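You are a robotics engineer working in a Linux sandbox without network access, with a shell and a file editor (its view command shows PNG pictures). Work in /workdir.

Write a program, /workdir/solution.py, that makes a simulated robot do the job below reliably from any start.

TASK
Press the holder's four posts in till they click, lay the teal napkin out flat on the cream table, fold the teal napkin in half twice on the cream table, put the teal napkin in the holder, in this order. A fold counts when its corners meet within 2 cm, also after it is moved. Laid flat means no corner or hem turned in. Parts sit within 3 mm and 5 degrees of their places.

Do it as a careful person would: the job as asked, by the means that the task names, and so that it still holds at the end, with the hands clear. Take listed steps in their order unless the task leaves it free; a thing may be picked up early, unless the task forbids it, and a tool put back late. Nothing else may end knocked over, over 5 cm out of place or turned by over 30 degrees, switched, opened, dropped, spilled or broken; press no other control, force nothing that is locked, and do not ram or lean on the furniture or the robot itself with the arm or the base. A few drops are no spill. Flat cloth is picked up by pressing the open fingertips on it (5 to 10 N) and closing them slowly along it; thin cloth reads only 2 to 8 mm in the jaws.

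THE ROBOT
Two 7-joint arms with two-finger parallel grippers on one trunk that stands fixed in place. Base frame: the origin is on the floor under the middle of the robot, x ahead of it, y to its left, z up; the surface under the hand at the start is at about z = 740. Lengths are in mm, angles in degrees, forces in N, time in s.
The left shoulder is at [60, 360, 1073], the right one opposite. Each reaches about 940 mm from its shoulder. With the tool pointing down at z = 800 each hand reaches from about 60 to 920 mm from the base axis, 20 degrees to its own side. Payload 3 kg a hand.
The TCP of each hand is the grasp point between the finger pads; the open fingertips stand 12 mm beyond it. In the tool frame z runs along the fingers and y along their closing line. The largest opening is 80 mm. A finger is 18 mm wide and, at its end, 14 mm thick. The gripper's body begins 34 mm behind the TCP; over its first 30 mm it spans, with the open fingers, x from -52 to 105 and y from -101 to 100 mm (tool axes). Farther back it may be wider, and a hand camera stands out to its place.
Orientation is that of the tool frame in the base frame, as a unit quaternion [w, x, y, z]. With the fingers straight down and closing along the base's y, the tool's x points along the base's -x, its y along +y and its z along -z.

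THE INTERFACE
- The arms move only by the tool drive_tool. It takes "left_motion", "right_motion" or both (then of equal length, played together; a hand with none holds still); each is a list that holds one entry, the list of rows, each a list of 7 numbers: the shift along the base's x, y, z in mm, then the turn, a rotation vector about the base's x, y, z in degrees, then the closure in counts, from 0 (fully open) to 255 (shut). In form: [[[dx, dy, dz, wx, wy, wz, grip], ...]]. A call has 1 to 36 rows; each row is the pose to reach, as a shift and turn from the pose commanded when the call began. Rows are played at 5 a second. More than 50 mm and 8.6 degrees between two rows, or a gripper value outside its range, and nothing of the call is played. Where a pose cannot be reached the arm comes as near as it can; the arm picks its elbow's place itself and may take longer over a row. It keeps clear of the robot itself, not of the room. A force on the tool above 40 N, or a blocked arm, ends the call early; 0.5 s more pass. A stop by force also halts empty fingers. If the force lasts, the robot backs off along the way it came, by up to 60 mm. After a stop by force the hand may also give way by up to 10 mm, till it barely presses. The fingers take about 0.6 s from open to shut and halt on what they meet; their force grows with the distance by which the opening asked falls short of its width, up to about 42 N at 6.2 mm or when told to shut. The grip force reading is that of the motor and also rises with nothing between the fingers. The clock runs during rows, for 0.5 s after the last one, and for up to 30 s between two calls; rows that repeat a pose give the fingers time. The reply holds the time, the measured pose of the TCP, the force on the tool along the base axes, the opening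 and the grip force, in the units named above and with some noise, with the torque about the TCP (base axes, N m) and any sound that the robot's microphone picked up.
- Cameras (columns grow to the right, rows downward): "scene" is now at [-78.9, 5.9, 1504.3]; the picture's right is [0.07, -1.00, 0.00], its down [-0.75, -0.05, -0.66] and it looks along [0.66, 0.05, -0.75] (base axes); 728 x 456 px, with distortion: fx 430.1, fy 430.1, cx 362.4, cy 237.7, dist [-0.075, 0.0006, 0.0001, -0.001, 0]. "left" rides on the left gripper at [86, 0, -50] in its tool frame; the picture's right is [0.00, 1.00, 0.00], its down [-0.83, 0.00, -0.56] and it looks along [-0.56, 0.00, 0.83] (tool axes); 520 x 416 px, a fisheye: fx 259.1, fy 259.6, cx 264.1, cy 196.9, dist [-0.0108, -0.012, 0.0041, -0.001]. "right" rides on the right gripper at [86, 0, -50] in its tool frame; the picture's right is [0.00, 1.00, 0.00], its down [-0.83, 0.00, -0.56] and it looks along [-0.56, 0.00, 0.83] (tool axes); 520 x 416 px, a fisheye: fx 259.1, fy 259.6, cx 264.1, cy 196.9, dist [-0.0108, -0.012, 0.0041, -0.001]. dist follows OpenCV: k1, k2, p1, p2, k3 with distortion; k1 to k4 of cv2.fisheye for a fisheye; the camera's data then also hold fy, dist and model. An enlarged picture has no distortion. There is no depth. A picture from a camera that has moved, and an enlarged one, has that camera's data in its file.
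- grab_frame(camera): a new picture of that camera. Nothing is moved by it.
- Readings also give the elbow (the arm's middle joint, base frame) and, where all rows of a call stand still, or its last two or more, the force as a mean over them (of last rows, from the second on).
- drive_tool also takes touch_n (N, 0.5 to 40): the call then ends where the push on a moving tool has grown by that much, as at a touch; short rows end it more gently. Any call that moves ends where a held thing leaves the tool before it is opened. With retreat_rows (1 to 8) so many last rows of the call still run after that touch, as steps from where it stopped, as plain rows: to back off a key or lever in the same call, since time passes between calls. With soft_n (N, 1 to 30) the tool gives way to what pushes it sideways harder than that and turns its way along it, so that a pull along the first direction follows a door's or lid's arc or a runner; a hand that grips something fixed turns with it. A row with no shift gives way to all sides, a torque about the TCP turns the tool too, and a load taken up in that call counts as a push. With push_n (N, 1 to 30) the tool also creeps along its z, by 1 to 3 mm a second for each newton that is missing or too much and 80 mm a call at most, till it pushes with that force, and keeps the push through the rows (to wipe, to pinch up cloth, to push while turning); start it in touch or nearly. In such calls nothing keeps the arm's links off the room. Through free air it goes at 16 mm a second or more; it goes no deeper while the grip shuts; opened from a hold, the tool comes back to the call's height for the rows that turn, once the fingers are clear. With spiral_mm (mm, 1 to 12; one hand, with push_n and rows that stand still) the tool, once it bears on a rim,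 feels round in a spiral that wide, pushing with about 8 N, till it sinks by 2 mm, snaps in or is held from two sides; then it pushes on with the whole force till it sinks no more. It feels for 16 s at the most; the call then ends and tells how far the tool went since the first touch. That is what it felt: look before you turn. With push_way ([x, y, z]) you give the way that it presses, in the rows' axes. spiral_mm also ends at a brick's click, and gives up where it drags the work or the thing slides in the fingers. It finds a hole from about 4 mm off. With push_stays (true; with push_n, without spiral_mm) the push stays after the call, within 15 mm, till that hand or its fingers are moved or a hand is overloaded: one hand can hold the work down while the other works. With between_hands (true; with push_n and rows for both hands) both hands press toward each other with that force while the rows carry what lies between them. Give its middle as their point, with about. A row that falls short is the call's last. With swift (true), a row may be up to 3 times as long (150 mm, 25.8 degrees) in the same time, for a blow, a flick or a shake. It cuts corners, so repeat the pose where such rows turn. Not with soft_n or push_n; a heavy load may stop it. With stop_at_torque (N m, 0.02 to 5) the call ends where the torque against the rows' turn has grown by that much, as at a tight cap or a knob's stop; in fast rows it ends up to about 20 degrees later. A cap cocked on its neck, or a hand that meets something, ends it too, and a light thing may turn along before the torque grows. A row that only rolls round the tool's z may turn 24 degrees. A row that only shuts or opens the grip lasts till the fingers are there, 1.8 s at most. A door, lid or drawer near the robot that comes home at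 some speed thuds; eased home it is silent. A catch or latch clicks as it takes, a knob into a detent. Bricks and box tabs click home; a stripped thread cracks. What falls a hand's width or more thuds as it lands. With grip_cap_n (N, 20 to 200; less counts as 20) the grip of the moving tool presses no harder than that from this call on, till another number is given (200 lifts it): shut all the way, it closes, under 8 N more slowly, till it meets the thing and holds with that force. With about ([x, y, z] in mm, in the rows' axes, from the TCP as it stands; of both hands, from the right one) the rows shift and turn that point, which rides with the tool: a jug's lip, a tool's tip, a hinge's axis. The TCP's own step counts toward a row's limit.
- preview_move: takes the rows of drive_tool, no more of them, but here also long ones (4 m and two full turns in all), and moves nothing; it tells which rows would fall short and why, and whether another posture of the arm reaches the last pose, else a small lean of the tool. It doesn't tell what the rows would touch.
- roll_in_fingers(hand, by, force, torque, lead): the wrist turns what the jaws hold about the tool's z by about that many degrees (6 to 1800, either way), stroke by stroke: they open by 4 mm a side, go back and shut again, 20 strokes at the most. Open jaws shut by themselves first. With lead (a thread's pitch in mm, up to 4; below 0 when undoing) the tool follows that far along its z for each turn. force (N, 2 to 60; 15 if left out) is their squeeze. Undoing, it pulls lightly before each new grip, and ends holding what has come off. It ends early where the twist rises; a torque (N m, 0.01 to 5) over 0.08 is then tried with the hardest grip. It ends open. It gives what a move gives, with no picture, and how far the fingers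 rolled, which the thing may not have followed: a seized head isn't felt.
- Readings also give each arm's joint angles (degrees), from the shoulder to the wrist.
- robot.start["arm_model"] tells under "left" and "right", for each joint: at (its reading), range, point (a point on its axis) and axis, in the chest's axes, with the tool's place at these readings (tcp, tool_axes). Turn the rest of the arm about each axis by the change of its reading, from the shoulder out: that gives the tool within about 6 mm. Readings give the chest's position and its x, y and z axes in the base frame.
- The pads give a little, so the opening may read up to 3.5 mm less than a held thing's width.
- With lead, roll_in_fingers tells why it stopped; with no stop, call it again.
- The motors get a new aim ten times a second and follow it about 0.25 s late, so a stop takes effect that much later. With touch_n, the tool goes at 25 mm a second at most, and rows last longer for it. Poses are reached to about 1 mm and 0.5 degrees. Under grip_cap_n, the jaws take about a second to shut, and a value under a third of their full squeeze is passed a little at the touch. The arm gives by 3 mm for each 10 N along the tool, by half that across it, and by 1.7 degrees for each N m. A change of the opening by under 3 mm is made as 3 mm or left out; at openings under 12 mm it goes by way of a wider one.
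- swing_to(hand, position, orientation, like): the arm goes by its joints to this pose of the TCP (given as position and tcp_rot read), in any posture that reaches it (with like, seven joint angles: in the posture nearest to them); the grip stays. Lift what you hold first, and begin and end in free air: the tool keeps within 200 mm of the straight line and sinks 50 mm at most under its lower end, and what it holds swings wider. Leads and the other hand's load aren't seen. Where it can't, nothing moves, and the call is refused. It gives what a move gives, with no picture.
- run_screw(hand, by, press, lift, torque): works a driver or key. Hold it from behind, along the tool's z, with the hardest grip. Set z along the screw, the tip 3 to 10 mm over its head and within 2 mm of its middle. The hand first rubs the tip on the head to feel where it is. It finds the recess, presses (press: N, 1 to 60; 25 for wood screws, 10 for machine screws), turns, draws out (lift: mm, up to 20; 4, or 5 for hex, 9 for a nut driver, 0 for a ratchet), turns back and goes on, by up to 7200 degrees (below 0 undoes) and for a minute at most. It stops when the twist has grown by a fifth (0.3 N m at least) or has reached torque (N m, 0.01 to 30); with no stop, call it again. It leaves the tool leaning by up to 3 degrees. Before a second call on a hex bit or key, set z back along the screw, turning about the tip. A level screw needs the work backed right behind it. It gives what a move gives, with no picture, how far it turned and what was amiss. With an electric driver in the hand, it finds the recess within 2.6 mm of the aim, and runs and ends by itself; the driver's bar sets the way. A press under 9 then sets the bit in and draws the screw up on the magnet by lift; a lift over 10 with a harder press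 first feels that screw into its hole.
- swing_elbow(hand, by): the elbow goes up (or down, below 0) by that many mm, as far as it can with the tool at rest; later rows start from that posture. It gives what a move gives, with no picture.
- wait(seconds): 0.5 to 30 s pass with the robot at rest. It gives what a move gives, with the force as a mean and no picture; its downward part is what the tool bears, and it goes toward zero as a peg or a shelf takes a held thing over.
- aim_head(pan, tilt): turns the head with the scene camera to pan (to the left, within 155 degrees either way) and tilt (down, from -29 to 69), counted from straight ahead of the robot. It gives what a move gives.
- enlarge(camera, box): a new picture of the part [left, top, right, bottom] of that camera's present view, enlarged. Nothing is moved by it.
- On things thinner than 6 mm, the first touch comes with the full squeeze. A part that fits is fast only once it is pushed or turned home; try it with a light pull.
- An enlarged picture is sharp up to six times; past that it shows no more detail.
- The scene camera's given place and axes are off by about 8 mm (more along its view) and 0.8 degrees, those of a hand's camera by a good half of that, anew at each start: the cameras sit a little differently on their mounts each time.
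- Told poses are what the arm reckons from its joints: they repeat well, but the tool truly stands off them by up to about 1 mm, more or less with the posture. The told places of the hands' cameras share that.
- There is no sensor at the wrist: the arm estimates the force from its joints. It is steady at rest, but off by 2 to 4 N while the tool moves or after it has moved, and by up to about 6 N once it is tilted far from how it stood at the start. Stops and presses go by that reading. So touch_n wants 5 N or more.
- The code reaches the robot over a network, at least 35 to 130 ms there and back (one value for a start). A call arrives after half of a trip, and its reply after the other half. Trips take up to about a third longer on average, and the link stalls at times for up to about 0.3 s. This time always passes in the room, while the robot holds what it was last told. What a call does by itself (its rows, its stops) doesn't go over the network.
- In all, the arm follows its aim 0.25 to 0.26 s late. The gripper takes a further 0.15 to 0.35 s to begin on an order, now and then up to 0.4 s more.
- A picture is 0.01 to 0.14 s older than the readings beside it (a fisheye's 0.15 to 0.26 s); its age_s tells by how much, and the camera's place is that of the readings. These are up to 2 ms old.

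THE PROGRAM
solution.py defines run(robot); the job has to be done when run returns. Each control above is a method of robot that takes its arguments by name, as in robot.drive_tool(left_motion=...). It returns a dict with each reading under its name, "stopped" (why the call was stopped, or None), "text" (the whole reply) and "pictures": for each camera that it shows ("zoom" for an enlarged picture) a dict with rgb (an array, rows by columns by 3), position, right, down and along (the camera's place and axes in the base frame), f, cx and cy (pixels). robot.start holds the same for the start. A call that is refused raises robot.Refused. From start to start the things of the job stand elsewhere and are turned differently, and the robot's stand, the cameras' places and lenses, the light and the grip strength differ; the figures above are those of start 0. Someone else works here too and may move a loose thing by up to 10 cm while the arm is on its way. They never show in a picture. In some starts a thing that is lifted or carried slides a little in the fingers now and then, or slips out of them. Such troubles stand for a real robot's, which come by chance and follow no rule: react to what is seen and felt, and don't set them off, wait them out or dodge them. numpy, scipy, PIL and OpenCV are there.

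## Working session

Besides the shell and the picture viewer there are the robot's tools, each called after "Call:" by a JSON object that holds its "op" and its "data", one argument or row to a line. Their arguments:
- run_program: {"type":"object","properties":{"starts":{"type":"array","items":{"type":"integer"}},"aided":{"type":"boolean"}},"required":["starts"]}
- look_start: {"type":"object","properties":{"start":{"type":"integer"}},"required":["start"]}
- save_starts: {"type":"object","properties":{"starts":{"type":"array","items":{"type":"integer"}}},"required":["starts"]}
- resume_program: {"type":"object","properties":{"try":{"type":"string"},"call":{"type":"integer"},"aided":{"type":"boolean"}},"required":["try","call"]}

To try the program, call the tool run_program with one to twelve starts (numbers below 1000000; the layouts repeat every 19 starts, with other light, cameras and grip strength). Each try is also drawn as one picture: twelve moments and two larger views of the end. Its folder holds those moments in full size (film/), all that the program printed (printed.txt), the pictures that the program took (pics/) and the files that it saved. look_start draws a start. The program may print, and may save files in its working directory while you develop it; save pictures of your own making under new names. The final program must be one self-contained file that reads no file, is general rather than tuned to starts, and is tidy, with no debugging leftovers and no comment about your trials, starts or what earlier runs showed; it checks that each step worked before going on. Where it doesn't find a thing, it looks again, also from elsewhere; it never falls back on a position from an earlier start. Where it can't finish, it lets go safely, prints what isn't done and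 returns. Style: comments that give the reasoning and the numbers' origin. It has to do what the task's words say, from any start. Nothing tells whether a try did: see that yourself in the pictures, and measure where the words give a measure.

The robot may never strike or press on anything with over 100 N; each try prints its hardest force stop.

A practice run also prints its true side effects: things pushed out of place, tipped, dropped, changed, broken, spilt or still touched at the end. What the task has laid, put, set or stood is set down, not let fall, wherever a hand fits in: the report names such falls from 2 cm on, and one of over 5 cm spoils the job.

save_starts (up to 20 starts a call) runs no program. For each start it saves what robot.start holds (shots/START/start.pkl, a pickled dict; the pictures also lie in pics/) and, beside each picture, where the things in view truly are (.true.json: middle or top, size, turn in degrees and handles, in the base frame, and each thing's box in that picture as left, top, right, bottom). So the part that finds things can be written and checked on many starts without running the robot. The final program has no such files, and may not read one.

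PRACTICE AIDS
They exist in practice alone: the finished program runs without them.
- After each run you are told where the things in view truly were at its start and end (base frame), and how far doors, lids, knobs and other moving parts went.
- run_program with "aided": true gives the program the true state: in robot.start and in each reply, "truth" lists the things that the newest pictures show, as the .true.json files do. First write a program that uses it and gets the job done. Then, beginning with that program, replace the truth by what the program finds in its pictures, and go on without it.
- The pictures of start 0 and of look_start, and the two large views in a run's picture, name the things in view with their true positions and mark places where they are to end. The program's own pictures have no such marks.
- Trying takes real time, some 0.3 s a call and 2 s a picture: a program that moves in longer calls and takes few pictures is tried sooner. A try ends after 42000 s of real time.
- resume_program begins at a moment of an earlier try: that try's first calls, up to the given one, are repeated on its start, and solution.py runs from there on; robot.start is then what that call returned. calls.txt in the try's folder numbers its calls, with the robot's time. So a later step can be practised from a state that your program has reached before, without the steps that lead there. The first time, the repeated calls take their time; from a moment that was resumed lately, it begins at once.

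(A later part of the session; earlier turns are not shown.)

```bash
cd /workdir && cat src/f_cloth.py src/h_main.py src/zdev.py src/z13.py
```

```text
# ---- Handling cloth ----

PINCH_JAWS = 44.0           # narrower jaws raise no ridge in a cloth this stiff
PINCH_PUSH = 7.0            # the task gives 5 to 10 N
HOLDING = 0.9               # one layer reads about 1.8 in the jaws, empty ones up to 0.7
TOUCH_Z = TABLE_Z + TIP     # the TCP with the fingertips on the table
FINGER = (18.0, 14.0)       # a fingertip's width and thickness


class Pinch:
    """Where open jaws come down on the cloth, and the angle across which they close, give or take `slack`.

    With a sweep, the hand shifts that way as they close, so that one finger stands still and the other rakes.
    """

    def __init__(self, place, angle, jaws=PINCH_JAWS, sweep=(0.0, 0.0), slack=0, push=PINCH_PUSH):
        self.place, self.angle, self.jaws, self.slack, self.push = np.array(place), angle, jaws, slack, push
        self.sweep = np.array(sweep) * jaws / 2


class Hold:
    """The hands that hold the cloth, moving as one body; its angle is square to the line between them."""

    def __init__(self, poses):
        places = [pose.p[:2] for pose in poses.values()]
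        self.middle, self.gap = np.mean(places, 0), dist(places[0], places[-1])
        self.angle = wrap(angle_of(places[0] - places[-1]) - 90) if len(poses) == 2 else 0.0
        self.yaws = {hand: pose.yaw - self.angle for hand, pose in poses.items()}

    def poses(self, middle, z, angle):
        """The hands' poses there, leaning along that angle as little as their reach allows; or None."""
        ahead = heading(angle)
        for lean in (0, 8, -8, 16, -16, 24, -24, 32, 40, 48, 56):
            poses = {hand: Pose(at(middle + SIDE[hand] * self.gap / 2 * left_of(ahead), z), yaw + angle, lean * ahead)
                     for hand, yaw in self.yaws.items()}
            if all(reaches(hand, pose) for hand, pose in poses.items()):
                return poses
        return None

    def lift_way(self, middle, z, angle):
        """Up by 200 mm at the most, and on in an even turn to that place."""
        low = min(z, TOUCH_Z + 200)
        return [self.poses(self.middle + t * (middle - self.middle), low + t * (z - low),
                           self.angle + t * (angle - self.angle)) for t in np.linspace(0, 1, 5)]


def dip(tilt):
    """How far under the TCP a tilted finger's lowest edge lies."""
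    return TIP * math.cos(math.radians(tilt)) + FINGER[0] / 2 * math.sin(math.radians(abs(tilt)))


class Hands:
    """Pinches, carries and lets go of the napkin."""

    def __init__(self, room):
        self.room, self.rig = room, room.rig
        self.pinches = {}

    # -- planning --

    def footprint(self, pose, below=np.inf):
        """The outline from above of the hand's body, or of its part below that height."""
        body = pose.p + HAND_BODY @ pose.rot.T
        return cv2.convexHull(np.vstack([body[body[:, 2] < below], pose.p])[:, :2].astype(np.float32))

    def clear(self, hand, pose, jaws=PINCH_JAWS):
        """Whether a hand may stand there: within reach, and off the walls, the block, the holder and its posts."""
        if not reaches(hand, pose) or self.room.wall_gap(pose) < 0:
            return False
        fingers = placed(rectangle(FINGER[0] + 8, jaws + 2 * FINGER[1] + 8), (*pose.p[:2], pose.yaw)).astype(np.float32)
        if pose.p[2] < HOLDER_Z + TIP - 1 and any(
                cv2.intersectConvexConvex(fingers, placed(rectangle(*size), where).astype(np.float32))[0] > 0
                for size, where in ((BLOCK_SIZE, self.room.block), ((HOLDER_SIDE,) * 2, self.room.holder))):
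            return False
        top = POST_FOOT_Z + POST_LENGTH
        return pose.p[2] > top + TIP + 5 or all(
            cv2.pointPolygonTest(outline, tuple(map(float, post)), True) < -POST_RADIUS - 6
            for post in placed(HOLES, self.room.holder)
            for outline in (fingers, self.footprint(pose, top + 2)))

    def apart(self, poses):
        """Whether the hands keep 15 mm between them."""
        outlines = [self.footprint(pose) for pose in poses]
        return all(cv2.pointPolygonTest(one, tuple(map(float, p)), True) < -15
                   for one, other in itertools.permutations(outlines, 2)
                   for t in (0, 0.25, 0.5, 0.75) for p in (other + t * (np.roll(other, 1, 0) - other))[:, 0])

    def stances(self, hand, pinch):
        """(cost, pose) of the best ways in which a hand can make that pinch."""
        out = []
        for turn in range(-pinch.slack, pinch.slack + 1, 30):
            for half in range(-2, 3):
                yaw = wrap(pinch.angle, 180) + turn + 180 * half
                poses = (tilted(at(pinch.place, self.room.level_at(pinch.place) + dip(tilt)), yaw, tilt)
                         for tilt in (0, 12, -15, 25, -28))
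                pose = next((pose for pose in poses if self.clear(hand, pose, pinch.jaws)), None)
                if pose is not None:
                    out.append((0.3 * abs(turn) + abs(pose.tilt) + 0.1 * abs(yaw - bearing(hand, pinch.place)), pose))
        return sorted(out, key=lambda option: option[0])[:7]

    def plan(self, pinches, route):
        """The best poses for {hand: pinch} from which `route` finds the hold a clear way; or None."""
        options = itertools.product(*(self.stances(hand, pinch) for hand, pinch in pinches.items()))
        previews = 0
        for option in sorted(options, key=lambda option: sum(cost for cost, _ in option)):
            poses = {hand: pose for hand, (_, pose) in zip(pinches, option)}
            way = self.apart(poses.values()) and route(Hold(poses))
            if way and all(way) and all(self.clear(hand, pose) for stop in way for hand, pose in stop.items()):
                above = [{hand: self.rig.pose(hand).blend(pose.at_height(TRAVEL_Z + 30), t) for hand, pose in poses.items()}
                         for t in (0.5, 1)]
                if self.rig.can_follow(above + [poses] + way):
                    return poses
                previews += 1
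                if previews == 3:
                    break
        return None

    # -- moving --

    def holds(self, hand):
        return self.rig.width(hand) > HOLDING

    def poses(self, hands=None):
        return {hand: self.rig.pose(hand) for hand in hands or self.pinches}

    def shift(self, by, hands=None, **options):
        return self.rig.go({hand: pose.moved(by) for hand, pose in self.poses(hands).items()}, **options)

    def hover(self, pinches, poses):
        """Takes the open hands to over their poses; False if they didn't get there."""
        self.pinches = pinches
        jaws = max(pinch.jaws for pinch in pinches.values())
        self.rig.follow({h: [pose.at_height(TRAVEL_Z + 30), pose.at_height(TRAVEL_Z)] for h, pose in poses.items()},
                        speed=225, opening=jaws, rest=1)
        for hand in poses:
            self.room.mind_elbow(hand)
        return all(dist(self.rig.pose(h).p, pose.at_height(TRAVEL_Z).p) < 8 for h, pose in poses.items())

    def press(self, force, hands):
        """Lets the hands creep down till they push with that force."""
        for _ in range(5):
            self.rig.play({h: [(None, self.rig.opening[h])] * 5 for h in hands}, push_n=force, push_way=STRAIGHT_DOWN)
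            if min(self.rig.force(hand)[2] for hand in hands) > 0.7 * force:
                break

    def work_jaws(self, opening, shifts, rows, **options):
        """Takes the jaws evenly to an opening while each hand of {hand: shift} shifts level."""
        steps = np.r_[np.linspace(0, 1, rows + 1)[1:], 1, 1]
        self.rig.play({h: [(pose.moved(at(t * shifts[h], 0)), (1 - t) * self.rig.opening[h] + t * opening) for t in steps]
                       for h, pose in self.poses(shifts).items()}, **options)

    def pinch(self, poses, jaws=None):
        """From above, presses the fingers on the cloth, closes them and lifts a little; True if all hold."""
        push = max(pinch.push for pinch in self.pinches.values())
        self.rig.go({h: pose.moved(30 * UP) for h, pose in poses.items()}, speed=150, opening=jaws)
        self.rig.go({h: pose.moved(10 * UP) for h, pose in poses.items()}, speed=40)
        self.press(push, poses)
        off = [(self.rig.pose(h).p - poses[h].p) for h in poses]; f = [self.rig.force(h)[2] for h in poses]  # DEV
        self.work_jaws(0.0, {h: self.pinches[h].sweep for h in poses}, 8, push_n=push, push_way=STRAIGHT_DOWN)
        self.shift(15 * UP, poses, speed=60)
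        log("  pinch", *poses.values(), "off", *off, "F", np.array(f), "w", [self.rig.width(h) for h in poses], "t", self.rig.now["time_s"])  # DEV
        return all(map(self.holds, poses))

    def carry(self, way, speed, rest=1):
        """Takes the hands through a list of {hand: pose}; True if they get to its end and still hold.

        A call ends early where a hand loses its hold or an elbow has to dodge, so it goes on from there.
        """
        way = list(filter(None, way))
        for _ in range(4):
            way = [self.poses()] + way
            reply = self.rig.follow({h: [poses[h] for poses in way[1:]] for h in self.pinches}, speed, rest=rest)
            now = self.poses()
            if all(dist(now[h].p, way[-1][h].p) < 8 for h in now):
                return all(map(self.holds, now))
            log("  short", now, [l for l in reply["text"].splitlines() if "out of reach" in l])  # DEV
            if max(np.linalg.norm(self.rig.force(hand)) for hand in now) > 25:
                break
            detours = [sum(dist(a[h].p, now[h].p) + dist(now[h].p, b[h].p) - dist(a[h].p, b[h].p) for h in now)
                       for a, b in zip(way, way[1:])]
            way = way[int(np.argmin(detours)) + 1:]
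        return False

    def draw_taut(self, most):
        """Parts the hands slowly till the cloth pulls or they are `most` apart; taut cloth takes 1.5 N a mm."""
        hold = Hold(self.poses())

        def part(by, **options):
            way = at(left_of(heading(hold.angle)) * by / 2, 0)
            return self.rig.go({h: pose.moved(SIDE[h] * way) for h, pose in self.poses().items()}, **options)

        if len(self.pinches) == 2 and hold.gap < most and part(most - hold.gap, speed=14, touch_n=6)["stopped"]:
            f = [self.rig.force(h)[1] for h in HANDS]  # DEV
            part(-8, speed=40)
            log("  taut", round(hold.gap), round(Hold(self.poses()).gap), np.array(f), np.array([self.rig.force(h)[1] for h in HANDS]))  # DEV

    def let_go(self, shifts=None, iron=False):
        """Opens the jaws and rises. To iron, the fingers open pressed on the cloth, which draws a corner out."""
        if iron:
            self.press(5, self.pinches)
        self.work_jaws(max(pinch.jaws for pinch in self.pinches.values()),
                       shifts or {h: -pinch.sweep for h, pinch in self.pinches.items()}, 6,
                       **(dict(push_n=5, push_way=STRAIGHT_DOWN) if iron else {}))
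        self.shift(40 * UP, speed=80)
        self.rig.go({h: pose.at_height(max(pose.p[2], TRAVEL_Z + 55)) for h, pose in self.poses().items()})
# ---- The job ----

def run(robot):
    room = Room(robot)
    left_to_do = ["posts pressed in", "napkin laid flat, folded twice and put in the holder"]
    try:
        if not (room.survey() or room.survey()):
            raise Trouble("the holder's holes could not be made out")
        Posts(room).run()
        left_to_do.pop(0)
        log("posts done", room.rig.now["time_s"])  # DEV
        Napkin(room).run()
        left_to_do.pop(0)
    except Trouble as trouble:
        print(f"Not done: {'; '.join(left_to_do)} ({trouble}).")
    if room.home is not None:
        room.slide_holder(room.home)
    room.park()
    Napkin(room).see("end", HOLDER_Z + 6)  # DEV
SAVED=[]
def nap(rig):
    t=rig.now.get('truth') or []; t=t['things'] if isinstance(t,dict) else t
    return next((x for x in t if x['name']=='teal napkin'),None)
def corners(rig):
    n=nap(rig); return None if n is None else np.array(n['own_corners'])
def keep(room,tag,v,camera='scene'):
    SAVED.append(dict(tag=tag,camera=camera,picture=v.picture,mount=room.rig.mount[camera],cream=room.cream[camera],truth=nap(room.rig),table=room.table,holder=room.holder,block=room.block))
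    pickle.dump(SAVED,open('seen.pkl','wb'))
def dump_state(room):
    pickle.dump(dict(mount=room.rig.mount,cream=room.cream,table=room.table,holder=room.holder,block=room.block,home=room.home,seated=room.seated),open('state.pkl','wb'))
def restore(room):
    import base64
    s=pickle.loads(base64.b64decode(STATE)); room.rig.mount.update(s.pop('mount')); room.__dict__.update(s); dump_state(room)
def told(rig):
    n=nap(rig)
    if n is None: return ''
    C=np.array(n['own_corners']); d=lambda i,j: round(dist(C[i],C[j]))
    return f"| open {n['lies_open']} top {n['top_z']:.0f} hems {d(0,1)} {d(1,2)} {d(2,3)} {d(3,0)} diag {d(0,2)} {d(1,3)} z {C[:,2].astype(int)}"
def centring(rig,poses,ahead,offset):
    C=corners(rig)
    if C is None: return ''
    C=C[:,:2]; s=C@ahead; lo,hi=C[s<s.mean()],C[s>=s.mean()]; a=left_of(ahead); out=[]
    for h,p in poses.items():
        f=lambda S: np.interp(p.p[:2]@a,*zip(*sorted((c@a,c@ahead) for c in S))) if np.ptp(S@a)>100 else (S@ahead).mean()
        out.append(round(p.p[:2]@ahead-(f(lo)+f(hi))/2,1))
    return out,'border ok' if (C[0]-C.mean(0))@offset>0 else 'BORDER WRONG'
IRON=lambda room: int(room.table[1]+room.block[0])%2
RAKE=lambda room: ((38,23,5),(38,23,9),(44,29,5))[int(room.table[0]+room.home[1])%3]
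def run(robot):
    room=Room(robot); restore(room); n=Napkin(room)
    try:
        n.run(); room.slide_holder(room.home); n.see('end',HOLDER_Z+6)
    except Trouble as e: print('trouble',e)
```

```bash
cd /workdir && cat src/a_core.py src/e_shape.py
```

```text
import itertools
import math

import cv2
import numpy as np
from scipy import ndimage, optimize
from scipy.spatial.transform import Rotation
import time, pickle, json  # DEV
np.set_printoptions(precision=1, suppress=True, linewidth=200)  # DEV
def log(*a): open("log.txt", "a").write(" ".join(str(x) for x in a) + "\n")  # DEV

# Lengths are in mm, angles in degrees, forces in N; places are in the base frame.

# ---- The robot, from its description ----
HANDS = ("left", "right")
OTHER = {"left": "right", "right": "left"}
SIDE = {"left": 1.0, "right": -1.0}
SHOULDER = {"left": np.array([60.0, 360.0, 1073.0]), "right": np.array([60.0, -360.0, 1073.0])}
DOWN = np.diag([-1.0, 1.0, -1.0])   # fingers down, hand camera toward the robot
UP = np.array([0.0, 0.0, 1.0])
FULL_OPEN = 80.0
TIP = 12.0                          # the fingertips stand this far beyond the TCP
WRIST_BACK, WRIST_OFF = 207.0, 88.0  # the wrist's middle from the TCP (arm model)
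ARM_MAX, ARM_MIN = 690.0, 245.0     # shoulder to wrist: 719 stretched, 225 folded, less a margin
ROLL_RANGE = {"left": (-195.0, 105.0), "right": (-105.0, 195.0)}  # last joint, less 14 degrees
MAX_ROWS = 36

TABLE_Z = 740.0


class Trouble(Exception):
    """A step has failed in a way that trying again does not mend."""


# ---- Geometry ----

def unit(v):
    v = np.asarray(v, float)
    return v / max(np.linalg.norm(v), 1e-9)


def heading(deg):
    """The level unit vector at that angle from the base's x."""
    return np.array([math.cos(math.radians(deg)), math.sin(math.radians(deg))])


def angle_of(v):
    return math.degrees(math.atan2(v[1], v[0]))


def wrap(deg, period=360.0):
    return (deg + period / 2) % period - period / 2


def left_of(v):
    return np.array([-v[1], v[0]])


def at(xy, z):
    return np.array([xy[0], xy[1], z], float)


def dist(a, b):
    return float(np.linalg.norm(np.asarray(a, float) - np.asarray(b, float)))


def placed(points, pose):
    """Points of a thing's own plane in the base frame; its pose is (x, y, angle)."""
    u = heading(pose[2])
    return np.asarray(pose[:2]) + np.asarray(points, float) @ np.array([u, left_of(u)])


def rectangle(length, width):
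    return np.array([[-1, -1], [1, -1], [1, 1], [-1, 1]]) * [length / 2, width / 2]


class Pose:
    """A tool pose: the TCP, a yaw about the vertical and a lean.

    At yaw 0 the hand camera looks along +x and the jaws close along y. The
    lean is a level vector: the fingers point that way by its length in degrees.
    Blending these numbers never winds the wrist the long way round.
    """

    def __init__(self, p, yaw=0.0, lean=(0.0, 0.0)):
        self.p, self.yaw, self.lean = np.array(p, float), float(yaw), np.array(lean, float)

    @property
    def rot(self):
        swing, turn = (cv2.Rodrigues(np.radians(v))[0] for v in ([self.lean[1], -self.lean[0], 0], [0, 0, self.yaw]))
        return swing @ turn @ DOWN

    def moved(self, shift):
        return Pose(self.p + shift, self.yaw, self.lean)

    @property
    def tilt(self):
        return float(self.lean @ heading(self.yaw))

    def at_height(self, z):
        return Pose(at(self.p, z), self.yaw, self.lean)

    def blend(self, other, t):
        return Pose(self.p + t * (other.p - self.p), self.yaw + t * (other.yaw - self.yaw),
                    self.lean + t * (other.lean - self.lean))
    def __repr__(self): return f"<{self.p} yaw {self.yaw:.0f} lean {self.lean}>"  # DEV


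def tilted(p, yaw, tilt):
    """A pose tilted about the jaws' closing line, so both fingertips stay level; above 0 the camera dips."""
    return Pose(p, yaw, tilt * heading(yaw))


def bearing(hand, p):
    """The direction from that hand's shoulder to a place."""
    return angle_of(np.asarray(p)[:2] - SHOULDER[hand][:2])


def wrist_of(hand, pose):
    z = pose.rot[:, 2]
    flange = pose.p - WRIST_BACK * z
    # The wrist's middle lies beside the tool's axis, toward the forearm, which comes from above.
    back = SHOULDER[hand] + 150.0 * UP - flange
    return flange + WRIST_OFF * unit(back - (back @ z) * z)


def stretch(hand, pose):
    return dist(wrist_of(hand, pose), SHOULDER[hand])


def reaches(hand, pose, spare=0.0):
    low, high = ROLL_RANGE[hand]
    return (ARM_MIN + spare <= stretch(hand, pose) <= ARM_MAX - spare
            and low <= pose.yaw - bearing(hand, pose.p) <= high)


# ---- Cameras ----

class View:
    """A picture with its camera's place, corrected by a mount error (turn, shift in its axes)."""

    def __init__(self, picture, error=np.zeros(6)):
        self.picture, self.rgb = picture, picture["rgb"]
        told = np.array([picture["right"], picture["down"], picture["along"]], float).T
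        told = Rotation.from_matrix(told).as_matrix()
        self.axes = told @ Rotation.from_rotvec(error[:3], degrees=True).as_matrix()
        self.eye = np.asarray(picture["position"], float) + told @ error[3:]
        self.focal = np.array([picture["f"], picture.get("fy", picture["f"])])
        self.middle = np.array([picture["cx"], picture["cy"]])
        self.size = np.array(self.rgb.shape[1::-1])

    def project(self, points):
        """The pixels of points (any shape ending in 3)."""
        c = (np.asarray(points, float) - self.eye) @ self.axes
        k, model = self.picture.get("dist"), self.picture.get("model")
        if model == "fisheye":
            r = np.maximum(np.hypot(c[..., 0], c[..., 1]), 1e-9)
            t = np.arctan2(r, c[..., 2])
            bent = t * (1 + k[0] * t ** 2 + k[1] * t ** 4 + k[2] * t ** 6 + k[3] * t ** 8)
            xy = c[..., :2] * (np.where(t < 1.5, bent, 9.0) / r)[..., None]
        else:
            xy = c[..., :2] / np.maximum(c[..., 2:], 1.0)
            if model == "radial":
                x, y = np.clip(xy[..., 0], -1.5, 1.5), np.clip(xy[..., 1], -1.5, 1.5)
                r2 = x * x + y * y
                gain = 1 + k[0] * r2 + k[1] * r2 ** 2 + k[4] * r2 ** 3
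                xy = np.stack([x * gain + 2 * k[2] * x * y + k[3] * (r2 + 2 * x * x),
                               y * gain + k[2] * (r2 + 2 * y * y) + 2 * k[3] * x * y], -1)
        return xy * self.focal + self.middle

    def rays(self, pixels):
        """Unit directions in the base frame through pixels (n by 2)."""
        xy = (np.asarray(pixels, float).reshape(-1, 1, 2) - self.middle) / self.focal
        k, model = self.picture.get("dist"), self.picture.get("model")
        if model == "fisheye":
            xy = cv2.fisheye.undistortPoints(xy, np.eye(3), np.asarray(k, float))
        elif model == "radial":
            xy = cv2.undistortPoints(xy, np.eye(3), np.asarray(k, float))
        d = np.c_[xy.reshape(-1, 2), np.ones(len(xy))] @ self.axes.T
        return d / np.linalg.norm(d, axis=1, keepdims=True)

    def on_level(self, pixels, z):
        """Where the rays through pixels meet the level plane at height z (n by 2)."""
        d = self.rays(pixels)
        return (self.eye + d * ((z - self.eye[2]) / np.minimum(d[:, 2], -1e-3))[:, None])[:, :2]

    def sample(self, points, image=None):
        """The picture's values at points (rows by columns by 3); 0 outside the picture."""
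        uv = self.project(points).astype(np.float32)
        return cv2.remap(self.rgb if image is None else image, uv[..., 0], uv[..., 1], cv2.INTER_LINEAR)


class Chart:
    """A level map seen from above, with x up and y to the left, `step` mm to a cell."""

    def __init__(self, centre, half, step):
        self.step = step
        self.origin = np.asarray(centre[:2], float) + half
        self.shape = tuple(np.round(np.ones(2) * 2 * half / step).astype(int) + 1)

    def places(self, cells):
        return self.origin - np.asarray(cells, float)[..., ::-1] * self.step

    def cells(self, places):
        """(column, row) of places."""
        return ((self.origin - np.asarray(places, float)[..., :2]) / self.step)[..., ::-1]

    def grid(self, z):
        rows, cols = np.indices(self.shape)
        return np.dstack([self.places(np.dstack([cols, rows])), np.full(self.shape, float(z))])

    def mask(self, polygon):
        out = np.zeros(self.shape, np.uint8)
        cv2.fillPoly(out, [np.round(self.cells(polygon) * 16).astype(np.int32)], 1, shift=4)
        return out > 0


# ---- The robot's calls ----

class Rig:
    """Keeps the latest readings and turns poses into rows."""

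    def __init__(self, robot):
        self.robot = robot
        self.now = dict(robot.start)
        self.opening = {h: self.width(h) if self.width(h) > 16 else 0.0 for h in HANDS}
        self.mount = {c: np.zeros(6) for c in ("scene",) + HANDS}
        self.clicks = 0

    def note(self, reply):
        self.now.update(reply)
        self.clicks += "snap" in str(reply.get("heard"))
        if reply.get("heard"): log("      heard", reply["heard"], self.now["time_s"])  # DEV
        if self.now["left_elbow"][1] > 410: log("      ELBOW", self.now["left_elbow"], self.pose("left"), self.now["left_joint angles"])  # DEV
        return reply

    def width(self, hand):
        return self.now[hand + "_width"]

    def force(self, hand):
        return np.array(self.now[hand + "_wrist_force"], float)

    def rot(self, hand):
        w, x, y, z = self.now[hand + "_tcp_rot"]
        return Rotation.from_quat([x, y, z, w]).as_matrix()

    def pose(self, hand):
        rot, p = self.rot(hand), self.now[hand + "_position"]
        z = rot[:, 2]
        lean = unit(z[:2]) * math.degrees(math.acos(np.clip(-z[2], -1, 1)))
        yaw = angle_of((Pose(p, 0.0, lean).rot @ DOWN).T @ -rot[:, 0])
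        middle = bearing(hand, p) + np.mean(ROLL_RANGE[hand])
        return Pose(p, middle + wrap(yaw - middle), lean)

    @staticmethod
    def row(p0, rot0, p, rot, opening):
        turn = Rotation.from_matrix(rot @ rot0.T).as_rotvec(degrees=True)
        return [*map(float, p - p0), *map(float, turn), int(round(255 * (1 - opening / FULL_OPEN)))]

    def can_follow(self, way):
        """Whether the robot's own preview finds a list of {hand: pose} within reach and clear of itself."""
        motions = {hand + "_motion": [[self.row(self.pose(hand).p, self.rot(hand), poses[hand].p, poses[hand].rot, 0)
                                       for poses in way]] for hand in way[0]}
        try:
            text = self.robot.preview_move(**motions)["text"]
        except self.robot.Refused as e:
            log("      preview refused", e)  # DEV
            return False
        if "fall short" in text: log("      preview", text.replace("\n", " | ")[:200])  # DEV
        return "fall short" not in text

    def play(self, rows, **options):
        """Plays {hand: [(pose or None for 'stay', opening), ...]}; a stop ends it."""
        count = len(next(iter(rows.values())))
        base = {h: (self.pose(h).p, self.rot(h)) for h in rows}
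        for first in range(0, count, MAX_ROWS):
            motions = {}
            for hand, steps in rows.items():
                p0, rot0 = base[hand]
                out = []
                for pose, opening in steps[first:first + MAX_ROWS]:
                    p, rot = (p0, rot0) if pose is None else (pose.p, pose.rot)
                    out.append(self.row(p0, rot0, p, rot, opening))
                base[hand], self.opening[hand] = (p, rot), opening
                motions[hand + "_motion"] = [out]
            reply = self.note(self.robot.drive_tool(**motions, **options))
            if reply["stopped"]:
                log("      stop:", reply["stopped"][:110], {h: self.pose(h) for h in rows})  # DEV
                break
        return reply

    def follow(self, ways, speed=200.0, opening=None, rest=0, **options):
        """Takes the hands through {hand: [poses]} together, starting and ending gently."""
        ways = {h: [self.pose(h)] + list(w) for h, w in ways.items()}
        legs = len(next(iter(ways.values()))) - 1
        # Each leg's length in rows: five rows a second, at most 45 mm and 7.5 degrees a row.
        spans = [max(max(dist(w[i].p, w[i + 1].p) / min(speed / 5, 45.0),
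                         math.hypot(w[i + 1].yaw - w[i].yaw, dist(w[i].lean, w[i + 1].lean)) / 7.0, 1e-3)
                     for w in ways.values()) for i in range(legs)]
        marks = np.r_[0.0, np.cumsum(spans)]
        count = math.ceil(marks[-1]) + (1 if marks[-1] > 1.5 else 0)
        steps = np.ones(count)
        steps[[0, -1]] = 0.5
        times = np.interp(np.cumsum(steps) / steps.sum() * marks[-1], marks, np.arange(legs + 1))
        rows = {}
        for hand, way in ways.items():
            gap = self.opening[hand] if opening is None else opening
            poses = [way[min(int(t), legs - 1)].blend(way[min(int(t), legs - 1) + 1], t - min(int(t), legs - 1))
                     for t in times]
            rows[hand] = [(pose, gap) for pose in poses + poses[-1:] * rest]
        return self.play(rows, **options)

    def go(self, goals, **options):
        return self.follow({h: [pose] for h, pose in goals.items()}, **options)

    def set_jaws(self, hands, opening, rows=1, rest=2, **options):
        """Takes the jaws to that opening in so many rows, with the hands at rest."""
        return self.play({h: [(None, w) for w in np.linspace(self.opening[h], opening, rows + 1)[1:]]
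                          + [(None, opening)] * rest for h in hands}, **options)

    def swing(self, hand, pose, joints):
        """Goes to a pose by the joints, to the posture nearest to those angles; by rows if that is refused."""
        x, y, z, w = map(float, Rotation.from_matrix(pose.rot).as_quat())
        try:
            self.note(self.robot.swing_to(hand=hand, position=pose.p.tolist(), orientation=[w, x, y, z],
                                          like=[float(angle) for angle in joints]))
        except self.robot.Refused:
            log("      swing refused")  # DEV
            self.go({hand: pose})

    def wait(self, seconds):
        return self.note(self.robot.wait(seconds=seconds))

    def look(self, camera):
        picture = self.note(self.robot.grab_frame(camera=camera))["pictures"][camera]
        return View(picture, self.mount[camera])

    def enlarge(self, view, points):
        """The part of the head's present view that holds these points, enlarged."""
        pixels = view.project(points)
        box = np.r_[np.maximum(pixels.min(0), 0), np.minimum(pixels.max(0), view.size - 1)]
        reply = self.note(self.robot.enlarge(camera="scene", box=[int(v) for v in box]))
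        return View(reply["pictures"]["zoom"], self.mount["scene"])
# DEV<


def devtruth(rig, name):
    t = rig.now.get("truth") or []
    t = t["things"] if isinstance(t, dict) else t
    return [(x.get("centre"), x.get("tilt"), x.get("yaw")) if "own_corners" not in x else (np.array(x["own_corners"]).astype(int).tolist(), x["lies_open"], x["top_z"]) for x in t if x["name"] == name]
# DEV>
# ---- Making out the napkin ----

NAPKIN = 372.0      # its side; pale lines part it into four by four cells
CELL = 84.0         # the teal of a cell
LINE = 9.0          # the pale line on two sides of each cell; so two hems have a pale border and two have none


class Tip:
    """A point of the outline: its place, the way out from it, its opening angle, and whether it is a true corner."""

    def __init__(self, place, out, opening):
        self.place, self.out, self.opening, self.true = place, out, opening, False
    def __repr__(self): return f"{'C' if self.true else 't'}{self.place.astype(int)}"  # DEV


def teal_in(view, cream, grid):
    """Which points of a grid the view shows as teal: over about half of the napkin's own tint."""
    tint = view.sample(grid, tints(view, cream))[..., 0] * seen(view, grid)
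    return tint < (min(-0.15, 0.45 * np.median(tint[tint < -0.15])) if np.any(tint < -0.15) else -0.15)


class Outline:
    """The napkin as one view shows it, taken to lie at one height."""

    def __init__(self, view, cream, table, level=TABLE_Z + 2):
        chart = self.chart = Chart(table, np.array([360.0, 510.0]), 1.5)
        self.view, self.cream, self.level = view, cream, level
        self.teal = teal_in(view, cream, chart.grid(level)) & chart.mask(placed(rectangle(*TABLE_SIZE), table))
        # Closing by 14 mm bridges the pale lines.
        size = 2 * round(7 / chart.step) + 1
        whole = cv2.morphologyEx(self.teal.astype(np.uint8), cv2.MORPH_CLOSE,
                                 cv2.getStructuringElement(cv2.MORPH_ELLIPSE, (size, size)))
        contours = cv2.findContours(whole, cv2.RETR_EXTERNAL, cv2.CHAIN_APPROX_NONE)[0]
        contour = max(contours, key=cv2.contourArea, default=np.zeros((1, 1, 2), np.int32))
        self.area = cv2.contourArea(contour) * chart.step ** 2
        self.found = self.area > CELL ** 2
        if self.found:
            points = ndimage.gaussian_filter1d(chart.places(contour[:, 0]), 1.0, axis=0, mode="wrap")
            way = np.r_[0, np.cumsum(np.linalg.norm(np.roll(points, -1, 0) - points, axis=1))]
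            marks = np.arange(0, way[-1], 2.0)
            self.points = np.transpose([np.interp(marks, way[:-1], column, period=way[-1]) for column in points.T])
            self.mask = chart.mask(self.points)
            self.middle = chart.places(np.argwhere(self.mask).mean(0)[::-1])
            self.tips = self.find_tips()
            self.mark_corners()
            middle, sides, angle = cv2.minAreaRect(self.points.astype(np.float32))
            self.box = np.array([*middle, wrap(angle + 90 * (sides[0] < sides[1]), 180)])    # along its length
            self.length, self.width = max(sides), min(sides)
            self.fill = self.area / np.prod(sides)

    def find_tips(self):
        """The outline's points, judged over 40 mm to each side."""
        back, ahead = np.roll(self.points, 20, 0) - self.points, np.roll(self.points, -20, 0) - self.points
        back, ahead = (v / np.linalg.norm(v, axis=1, keepdims=True) for v in (back, ahead))
        turn = np.degrees(np.arctan2(ahead[:, 0] * back[:, 1] - ahead[:, 1] * back[:, 0], np.sum(ahead * back, 1)))
        opening = (turn * np.sign(cv2.contourArea(self.points.astype(np.float32), True))) % 360
        sharp = (opening == ndimage.minimum_filter1d(opening, 25, mode="wrap")) & (opening < 150)
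        return [Tip(self.points[i], unit(-back[i] - ahead[i]), opening[i]) for i in np.flatnonzero(sharp)]

    def mark_corners(self):
        """A true corner is the tip of a whole cell; a fold cuts its cells short."""
        labels, count = ndimage.label(ndimage.binary_erosion(self.teal & self.mask))
        for label in range(1, count + 1):
            cell = self.chart.places(np.argwhere(labels == label)[:, ::-1]).astype(np.float32)
            if not 0.55 < len(cell) * (self.chart.step / CELL) ** 2 < 1.25:
                continue
            box = cv2.minAreaRect(cell)
            fill = len(cell) * self.chart.step ** 2 / np.prod(box[1])
            if fill < 0.72 or min(box[1]) < 0.7 * CELL or max(box[1]) > 1.2 * CELL:
                continue
            for tip in self.tips:
                for vertex in cv2.boxPoints(box):
                    out = unit(vertex - box[0])
                    if dist(vertex, tip.place) < 17 and tip.opening < 120 and out @ tip.out > 0.9:
                        tip.true, tip.out = True, out

    def side(self, angle):
        """The way out from the box's side that faces nearest to that angle, and how far out that side lies."""
        turn = 90 * round((angle - self.box[2]) / 90)
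        return heading(self.box[2] + turn), (self.width if turn % 180 else self.length) / 2

    def bordered_way(self, along):
        """Of a direction and its opposite, the one whose hem has the pale border: darker and bluer than the table."""
        image = tints(self.view, self.cream, 0.5)
        own = (self.points - self.box[:2]) @ np.array([along, left_of(along)]).T

        def paleness(sign):
            hem = self.points[(sign * own[:, 0] > np.max(sign * own[:, 0]) - 25)
                              & (np.abs(own[:, 1]) < np.abs(own[:, 1]).max() - 30)]
            lines = hem[:, None] + sign * np.array([3, 5, 7, 15, 18, 21])[:, None] * along
            t = self.view.sample(np.dstack([lines, np.full(lines.shape[:2], self.level)]), image)
            return np.median(np.sum((t[:, :3] - t[:, 3:])[..., [0, 2]], axis=(1, 2)))

        log("  border", round(paleness(1) / 3, 2), round(paleness(-1) / 3, 2))  # DEV
        return min((1, -1), key=paleness) * along

    def shift_to(self, view, cream, place):
        """How far a closer view puts the cloth round that place from here, and how well the two then agree."""
        patch, wide = Chart(place, 90.0, 1.5), Chart(place, 111.0, 1.5)
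        grid = patch.grid(self.level)
        close = (teal_in(view, cream, grid) - 0.5) * seen(view, grid)
        cells = self.chart.cells(wide.grid(0)).astype(np.float32)
        own = cv2.remap(self.teal.astype(np.float32), cells[..., 0], cells[..., 1], cv2.INTER_LINEAR) - 0.5
        _, best, _, cell = cv2.minMaxLoc(cv2.matchTemplate(own, close.astype(np.float32), cv2.TM_CCORR))
        return patch.origin - wide.places(cell), best / max(np.sum(close ** 2), 1.0)


def tint_across(view, cream, place, across):
    """The red/green tint on a line of 60 mm through a place on the cloth: (steps along it, tints)."""
    steps = np.arange(-30.0, 30.1, 0.5)
    grid = place + steps[:, None] * across + np.arange(-8.0, 8.1, 2.0)[:, None, None] * left_of(across)
    grid = np.dstack([grid, np.full(grid.shape[:2], TABLE_Z + 4)])
    return steps, np.median(view.sample(grid, tints(view, cream))[..., 0], axis=0)


def find_line(view, cream, place, across):
    """The middle of the pale line that runs by a place, square to `across`; or None."""
    steps, tint = tint_across(view, cream, place, across)
    teal, peak = np.median(tint), ndimage.uniform_filter1d(tint, 12).argmax()
    pale = ndimage.label(tint > (teal + tint[peak]) / 2)[0]
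    line = steps[pale == pale[peak]]
    log("  line", round(teal, 2), round(tint[peak], 2), line.min(), line.max())  # DEV
    if tint[peak] - teal < 0.12 or not 0.4 * LINE < np.ptp(line) < 1.8 * LINE:
        return None
    return place + line.mean() * across


def find_edge(view, cream, place, out):
    """Where the teal ends near a place, going that way out; or None."""
    steps, tint = tint_across(view, cream, place, out)
    teal = steps[tint < min(-0.15, 0.45 * tint.min())]
    return place + teal.max() * out if len(teal) and teal.max() < steps[-1] else None
```

```bash
cd /workdir && cat src/c_room.py; cat src/lg.sh src/build.py src/sheet.py /tmp/ed.py
```

```text
# ---- The work place ----

PARK = {"left": Pose([430.0, 380.0, 1250.0]), "right": Pose([430.0, -330.0, 1250.0])}  # out of the head's view
PARK_JOINTS = (0, -33, 0, 124, 0, 89, 0)
HEAD_AIMS = ((8, 44), (20, 52), (-8, 52), (8, 36))     # the first takes in the whole table
TRAVEL_Z = 890.0    # a carried post's foot then clears the other posts and the crumpled napkin (about 830)
POST_JAWS = 32.0    # leaves 9 mm a side round a post
HOLDER_GRIP_Z = 792.0   # the TCP at a seated post: the hand's body is then 13 mm over the others
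# The hand's body with its camera, and the wrist above it (tool axes), from the robot's description.
HAND_BODY = np.array([[x, y, z] for x, y in ((-40, -101), (-40, 101), (40, 101), (110, 25), (110, -25), (40, -101))
                      for z in (-34, -100)] + [[-55, 0, -200], [55, 0, -200], [0, 55, -200], [0, -55, -200]], float)


class Room:
    """What is known of the table and the rigid things on it, and safe ways round them."""

    def __init__(self, robot):
        self.rig = Rig(robot)
        self.cream = {}
        self.table = self.holder = self.block = None
        self.seated = set()     # the holder's holes that have their posts
        self.home = None        # where the holder stood before it was slid anywhere

    # -- moving --

    def wall_gap(self, pose):
        """How far the hand stays inside the table's left, far and right edges, where walls and counter stand."""
        body = pose.p + HAND_BODY @ pose.rot.T
        u = heading(self.table[2])
        own = (body[:, :2] - self.table[:2]) @ np.array([u, left_of(u)]).T
        return min(TABLE_SIZE[0] / 2 - own[:, 0].max(), TABLE_SIZE[1] / 2 - np.abs(own[:, 1]).max())

    def pose_at(self, hand, p, prefer=None, turns=range(-180, 181, 5), tilts=(0,), spare=0.0):
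        """A pose at p that reach and walls allow, turned and tilted as little as may be; or None."""
        prefer = bearing(hand, p) if prefer is None else prefer
        for tilt in tilts:
            poses = [tilted(p, prefer + turn, tilt) for turn in turns]
            poses = [pose for pose in poses if reaches(hand, pose, spare) and self.wall_gap(pose) > -10]
            if poses:
                return min(poses, key=lambda pose: abs(pose.yaw - prefer) - 4 * min(self.wall_gap(pose), 10))
        return None

    def travel(self, hand, goal, height=TRAVEL_Z, **options):
        """Up, across and down to a pose. False if the hand was stopped or fell short."""
        start = self.rig.pose(hand)
        way = [goal]
        if goal.p[2] < height:
            way.insert(0, goal.at_height(height))
        if start.p[2] < height - 3:
            way.insert(0, start.at_height(height))
        if dist(start.p[:2], goal.p[:2]) < 25 and abs(start.yaw - goal.yaw) < 10:
            way = [goal]
        reply = self.rig.follow({hand: way}, **options)
        self.mind_elbow(hand)
        return not reply["stopped"] and dist(self.rig.pose(hand).p, goal.p) < 8

    def mind_elbow(self, hand):
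        """Untwists the left arm when its elbow, some 70 mm thick, strays toward the wall."""
        if hand == "left" and self.rig.now["left_elbow"][1] > self.table[1] + TABLE_SIZE[1] / 2 - 115:
            pose, joints = self.rig.pose(hand), list(self.rig.now["left_joint angles"])
            joints[0], joints[2] = -bearing(hand, pose.p), 0.0
            self.rig.swing(hand, pose, joints)

    def park(self, hands=HANDS):
        """Takes the hands out of the head's view; by the joints, which also resets the elbows."""
        away = {h: self.rig.pose(h) for h in hands if dist(self.rig.pose(h).p, PARK[h].p) > 10}
        # Such a swing may sink by 50 mm.
        low = {h: pose.at_height(TRAVEL_Z + 55) for h, pose in away.items() if pose.p[2] < TRAVEL_Z + 50}
        if low:
            self.rig.go(low)
        for hand in away:
            self.rig.swing(hand, PARK[hand], PARK_JOINTS)

    def settle(self, hand, goal):
        """Takes out the millimetre or two by which a long move ends off its goal."""
        for _ in range(3):
            if dist(self.rig.pose(hand).p, goal.p) > 0.5:
                self.rig.go({hand: goal}, rest=1)

    # -- looking --

    def look_from(self, aim):
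        """The head's view with that pan and tilt."""
        if dist(self.rig.now["head pan, tilt"], aim) > 1:
            self.rig.note(self.rig.robot.aim_head(pan=aim[0], tilt=aim[1]))
        return self.look("scene")

    def look_closely(self, outline):
        """An enlarged view from the head of that outline on the table."""
        return self.rig.enlarge(self.look("scene"), [at(p, TABLE_Z) for p in outline])

    def look(self, camera):
        view = self.rig.look(camera)
        if camera not in self.cream:
            # Before the table is found: the part ahead of the robot that any table it works at covers.
            area = (placed(rectangle(450, 750), (675, 75, 0)) if self.table is None
                    else placed(rectangle(*TABLE_SIZE), self.table))
            self.cream[camera] = cream_of(view, area)
        return view

    def find_things(self):
        """Table, holder and block from the head's camera, turning the head if one is missing."""
        for aim in HEAD_AIMS:
            view, cream = self.look_from(aim), self.cream["scene"]
            table = find_table(view, cream)
            holder = None if table is None else find_holder(view, cream, table)
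            block = None if holder is None else find_block(view, cream, table, holder)
            if block is not None:
                self.table, self.holder, self.block = table, holder, block
                return view
        raise Trouble("the table, the holder or the posts' block was not found")

    def survey(self):
        """Finds the things, and the cameras' mount errors from the holder's holes seen from several sides."""
        self.park()
        scene = self.find_things()
        sightings = []

        def sight(camera, view):
            holder = find_holder(view, self.cream[camera], self.table)
            if holder is not None:
                holder[2] = self.holder[2] + wrap(holder[2] - self.holder[2], 90)
                if dist(holder[:2], self.holder[:2]) < 60:
                    sightings.extend((camera, view.picture, k, view.project(at(place, HOLDER_Z)))
                                     for k, place in holes_in(view, holder).items())

        sight("scene", self.rig.enlarge(scene, [at(p, HOLDER_Z) for p in placed(rectangle(400, 400), self.holder)]))
        for hand in HANDS:
            away = heading(bearing(hand, self.holder))
            short = max(0.0, dist(self.holder[:2], SHOULDER[hand][:2]) - 720)
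            spot = self.holder[:2] - away * short
            spot[1] = max(spot[1], self.table[1] - TABLE_SIZE[1] / 2 + 150)
            for turn, z in ((40, 950), (-35, 1000), (-115, 1000)):
                self.travel(hand, Pose(at(spot, z), angle_of(away) + turn * SIDE[hand], away * min(short / 8, 15)), rest=1)
                sight(hand, self.look(hand))
            self.park([hand])
        if min(sum(s[0] == camera for s in sightings) for camera in self.rig.mount) < 3:
            return False
        mounts, holder = fit_mounts(sightings, self.holder)
        self.rig.mount.update(mounts)
        self.find_things()
        if dist(holder[:2], self.holder[:2]) < 8:
            self.holder = holder
        return True

    def refind_holder(self):
        """The holder's pose anew from the head, with its holes keeping their numbers."""
        self.park()
        for aim, loaded in itertools.product(HEAD_AIMS, (False, True)):
            holder = find_holder(self.look_from(aim), self.cream["scene"], self.table, loaded)
            if holder is not None:
                self.holder = np.r_[holder[:2], self.holder[2] + wrap(holder[2] - self.holder[2], 90)]
                return
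        raise Trouble("the holder is no longer to be seen")

    def refind_block(self):
        """The block's pose anew from the head, unless the closer look before still agrees with that."""
        self.park()
        block = find_block(self.look_from(HEAD_AIMS[0]), self.cream["scene"], self.table, self.holder)
        if block is not None and dist(block[:2], self.block[:2]) > 18:
            self.block = np.r_[block[:2], self.block[2] + wrap(block[2] - self.block[2], 180)]

    def grip_post(self, hand, pose, foot_z):
        """Shuts the jaws on the upright post near that pose, after a last look; False if it isn't there."""
        self.travel(hand, pose.at_height(foot_z + POST_LENGTH + 47), opening=POST_JAWS, rest=1)
        place, score = find_upright_post(self.look(hand), self.cream[hand], pose.p, foot_z, 16.0)
        if score < POST_SEEN:
            return False
        pose = Pose(at(place, pose.p[2]), pose.yaw, pose.lean)
        above = pose.at_height(foot_z + POST_LENGTH + TIP + 6)
        self.rig.go({hand: above})
        self.settle(hand, above)
        self.rig.go({hand: pose}, touch_n=8)
        if self.rig.pose(hand).p[2] < above.p[2] - 15:     # past the post's top, so it is between the fingers
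            self.settle(hand, pose)
            self.rig.set_jaws([hand], 0.0, rows=2)
        log("  grip", hand, pose, "w", self.rig.width(hand), "t", self.rig.now["time_s"])  # DEV
        if not self.holds_post(hand):
            self.let_go_post(hand)
        return self.holds_post(hand)

    def holds_post(self, hand):
        return abs(self.rig.width(hand) - 2 * POST_RADIUS) < 3.0

    def let_go_post(self, hand):
        self.rig.set_jaws([hand], POST_JAWS, rows=3)
        self.rig.go({hand: self.rig.pose(hand).at_height(TRAVEL_Z)}, speed=150)

    def slide_holder(self, goal, near=10.0, square=5.0):
        """Slides the holder by a seated post to within `near` mm and `square` degrees of a pose."""
        for _ in range(6):
            self.refind_holder()
            self.home = self.holder if self.home is None else self.home
            log("  slide: holder", self.holder, "goal", goal, devtruth(self.rig, "napkin holder"), "t", self.rig.now["time_s"])  # DEV
            if dist(self.holder[:2], goal[:2]) < near and abs(self.holder[2] - goal[2]) < square:
                return True
            move = next(filter(None, (self.holder_move(hand, self.holder + part * (goal - self.holder))
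                                      for part in (1.0, 0.5) for hand in HANDS[::-1])), None)
            if move is None:
                return False
            hand, start, end = move
            if self.grip_post(hand, start, POST_FOOT_Z):
                self.rig.go({hand: end}, speed=60)
                log("    slid", start, end, self.rig.force(hand), self.rig.now[hand + "_ft_torque"])  # DEV
                self.let_go_post(hand)
        return False

    def holder_move(self, hand, goal):
        """(hand, pose at a post, pose at that post's goal), or None.

        A round post turns in the jaws under about 0.25 N m, so the one is taken about which the
        table's friction has the least moment: in line with the shift, or off it to suit the turn.
        """
        shift, turn = goal[:2] - self.holder[:2], goal[2] - self.holder[2]
        spin = 103.0 ** 2 * math.radians(turn)      # friction acts 103 mm from such a square's middle on average

        def moment(k):
            arms = [placed(HOLES[k], pose) - pose[:2] for pose in (self.holder, goal)]
            return max(abs(spin - left_of(arm) @ shift) for arm in arms)

        for k in sorted(self.seated, key=moment):
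            here, there = (at(placed(HOLES[k], pose), HOLDER_GRIP_Z) for pose in (self.holder, goal))
            for swing in sorted(range(-100, 101, 10), key=abs):
                yaw = bearing(hand, here) + swing - turn / 2
                ends = Pose(here, yaw), Pose(there, yaw + turn)
                if all(reaches(hand, pose, 5.0) and self.wall_gap(pose) > 5 for pose in ends):
                    return (hand, *ends)
        return None

    def sight_block(self):
        """The block's exact pose from close by; if it has been moved, the head finds it again."""
        for _ in range(3):
            spot = at(self.block, 915.0)
            spot[1] = min(spot[1], self.table[1] + TABLE_SIZE[1] / 2 - 115)
            spot[:2] = within_reach("left", spot, 750.0)
            along = wrap(self.block[2], 180)
            pose = self.pose_at("left", spot, along, tilts=(0, -15))
            if pose is not None and self.travel("left", pose, rest=1):
                view, cream = self.look("left"), self.cream["left"]
                rough = find_block(view, cream, self.table, self.holder)
                if rough is not None:
                    rough[2] = self.block[2] + wrap(rough[2] - self.block[2], 180)
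                    exact = refine_block(view, cream, rough)
                    near = dist(rough[:2], self.block[:2]) < 40
                    self.block = rough if exact is None else exact
                    if exact is not None and near:
                        return
                    continue
            self.refind_block()
        raise Trouble("the posts' block could not be made out")

    def teal_on_table(self, view, camera, chart):
        """The chart's cells where this view shows the napkin."""
        teal = view.sample(chart.grid(TABLE_Z + 1), tints(view, self.cream[camera]))[..., 0] < -0.15
        return teal & seen(view, chart.grid(TABLE_Z)) & chart.mask(placed(rectangle(*TABLE_SIZE), self.table))

    def level_at(self, p):
        """The height of what lies under a place: the holder's top or the table's."""
        outline = placed(rectangle(HOLDER_SIDE, HOLDER_SIDE), self.holder).astype(np.float32)
        return HOLDER_Z if cv2.pointPolygonTest(outline, (float(p[0]), float(p[1])), False) > 0 else TABLE_Z

    def free_table(self, chart):
        """The chart's cells of the table that the holder and the block leave free."""
        return (chart.mask(placed(rectangle(*TABLE_SIZE), self.table))
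                & ~chart.mask(placed(rectangle(HOLDER_SIDE, HOLDER_SIDE), self.holder))
                & ~chart.mask(placed(rectangle(*BLOCK_SIZE), self.block)))


def within_reach(hand, p, radius):
    """The level place nearest to p that lies within that radius of the hand's shoulder."""
    out = np.asarray(p[:2]) - SHOULDER[hand][:2]
    return SHOULDER[hand][:2] + unit(out) * min(np.linalg.norm(out), radius)
#!/bin/bash
# usage: lg.sh RUNDIR [sed range | -N for tail] [width] [extra grep -v]
f() { grep -v "ELBOW\|   holder \[\|mounts\|   block \[\|   post \[\|as was asked\|   bar \|   lying \[${4:+\|$4}" $1/log.txt | sed 's/; the commanded pose.*{/ {/; s/stopped in //; s/ lean \[ *-\?0\.[0-9]* *-\?0\.[0-9]* *\]//g; s/np.float64//g; s/array//g; s/\.0\b//g; s/  */ /g' | cut -c1-${3:-150}; }
if [[ $2 == -* ]]; then f "$@" | tail $2; else f "$@" | sed -n "${2:-1,40}p"; fi
import sys,glob,re
# usage: build.py main_file [final]
parts=sorted(glob.glob('/workdir/src/[a-y]_*.py'))+[f'/workdir/src/{sys.argv[1]}']
final='final' in sys.argv
if not final: parts.insert(-1,'/workdir/src/zdev.py')
out=[]
for p in parts:
    t=open(p).read()
    if final:
        t=re.sub(r'(?ms)^[ ]*# DEV<\n.*?^[ ]*# DEV>\n','',t)
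        t=''.join(l for l in t.splitlines(True) if '# DEV' not in l)
    out.append(t.strip('\n')+'\n')
st=[a[6:] for a in sys.argv if a.startswith('state=')]
if st:
    import base64; out.append('STATE=%r\n'%base64.b64encode(open(f'/workdir/runs/{st[0]}/state.pkl','rb').read()))
src='\n\n'.join(out)
src=re.sub(r'\n{4,}','\n\n\n',src)
compile(src,'solution.py','exec')
open('/workdir/solution.py','w').write(src)
print(len(src.splitlines()),'lines')
import sys,glob,cv2,numpy as np,os
# usage: sheet.py runglob cols width [filters...]
run=sys.argv[1]; cols=int(sys.argv[2]); W=int(sys.argv[3]); flt=sys.argv[4:]
fs=[]
for d in sorted(glob.glob(f'/workdir/runs/{run}*') if '_start' not in run else glob.glob(f'/workdir/runs/{run}')):
    fs+=sorted(glob.glob(d+'/pics/*.png'))+sorted(f for f in glob.glob(d+'/*.png')+glob.glob(d+'/*/*.png')+glob.glob(d+'/*.jpg') if 'film' not in f and '/pics/' not in f)
fs=[f for f in fs if '/pics/000_' not in f]
def ok(f):
    b=os.path.basename(f)
    for x in flt:
        if '-' in x and x.replace('-','').isdigit():
            lo,hi=map(int,x.split('-')); n=b.split('_')[0]
            if n.isdigit() and lo<=int(n)<=hi and '/pics/' in f: return True
        elif x in b: return True
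    return not flt
fs=[f for f in fs if ok(f)]
ims=[cv2.imread(f) for f in fs]
A=float(os.environ.get('A',.8))
H=max(int(i.shape[0]*min(W/i.shape[1],W*A/i.shape[0])) for i in ims)+1
out=[]
for f,im in zip(fs,ims):
    s=min(W/im.shape[1],W*A/im.shape[0]); im=cv2.resize(im,None,fx=s,fy=s,interpolation=cv2.INTER_AREA)
    if '/pics/' in f: im=np.clip(255*(im/255.)**.75,0,255).astype(np.uint8)
    o=np.zeros((H,W,3),np.uint8); o[:im.shape[0],:im.shape[1]]=im[:H,:W]
    cv2.putText(o,f.split('/')[3].split('start')[-1]+':'+os.path.basename(f)[:-4],(3,14),0,.45,(0,255,255),1); out.append(o)
while len(out)%cols: out.append(out[0]*0)
cv2.imwrite('/workdir/v/a.png',np.vstack([np.hstack(out[k:k+cols]) for k in range(0,len(out),cols)]))
print(len(fs),'pictures')
def sub(path, old, new, cnt=1):
    t=open(path).read()
    assert t.count(old)>=1, (path, old[:60])
    open(path,'w').write(t.replace(old,new) if cnt==0 else t.replace(old,new,cnt))
def between(path, a, b, new):
    t=open(path).read(); i=t.index(a); j=t.index(b,i) if b else len(t)
    open(path,'w').write(t[:i]+new+t[j:])
A,B,C,D,E_,F,G=['/workdir/src/%s.py'%n for n in('a_core','b_vision','c_room','d_posts','e_shape','f_cloth','g_main')]
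```

```bash
cd /workdir && python src/build.py z13.py state=016_start9
```

```text
1988 lines
```

Call:
{"op": "resume_program", "data": {
  "try": "runs/016_start9",
  "call": 223,
  "aided": true
}}

```text
start 9: the program ran to its end; ended at 2086 s after 841 calls; force stops 0; side effects: none; picture: runs/042_start9/film.png
truly, at the start (base frame, mm): napkin holder middle [627.0, -216.0, 749.0], turned -7.0 degrees; beech post middle [588.0, 363.0, 778.0], turned -69.0 degrees; beech post middle [634.0, 382.0, 778.0], turned -69.0 degrees; beech post middle [681.0, 400.0, 778.0], turned -69.0 degrees; beech post middle [727.0, 418.0, 778.0], turned -69.0 degrees; teal napkin middle [584.0, 126.0, 763.0], its own corners [[520.0, 113.0, 741.0], [644.0, 35.0, 742.0], [511.0, 170.0, 769.0], [506.0, 239.0, 741.0]], 17% lying open; cream table top [670.0, 20.0, 740.0], turned -90.0 degrees; holder top [627.0, -216.0, 758.0], turned -7.0 degrees; drilled block middle [658.0, 391.0, 749.0], turned -69.0 degrees
truly, at the end (base frame, mm): napkin holder middle [621.0, -335.0, 749.0], turned -3.0 degrees; beech post middle [615.0, -457.0, 779.0], turned -163.0 degrees; beech post middle [743.0, -341.0, 779.0], turned -154.0 degrees; beech post middle [500.0, -329.0, 779.0], turned -118.0 degrees; beech post middle [627.0, -213.0, 779.0], turned -163.0 degrees; teal napkin middle [606.0, 87.0, 742.0], its own corners [[791.0, 265.0, 741.0], [776.0, -74.0, 741.0], [421.0, -99.0, 744.0], [432.0, 269.0, 741.0]], 94% lying open; cream table top [670.0, 20.0, 740.0], turned -90.0 degrees; holder top [621.0, -335.0, 758.0], turned -3.0 degrees; drilled block middle [658.0, 392.0, 749.0], turned -68.0 degrees
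truly, parts that move: drink can ring pull turns from 0 (shut) to 100 (open) degrees: -0 at the start, -0 to -0 on the way, -0 at the end
trouble the napkin is not folded and in the holder
```

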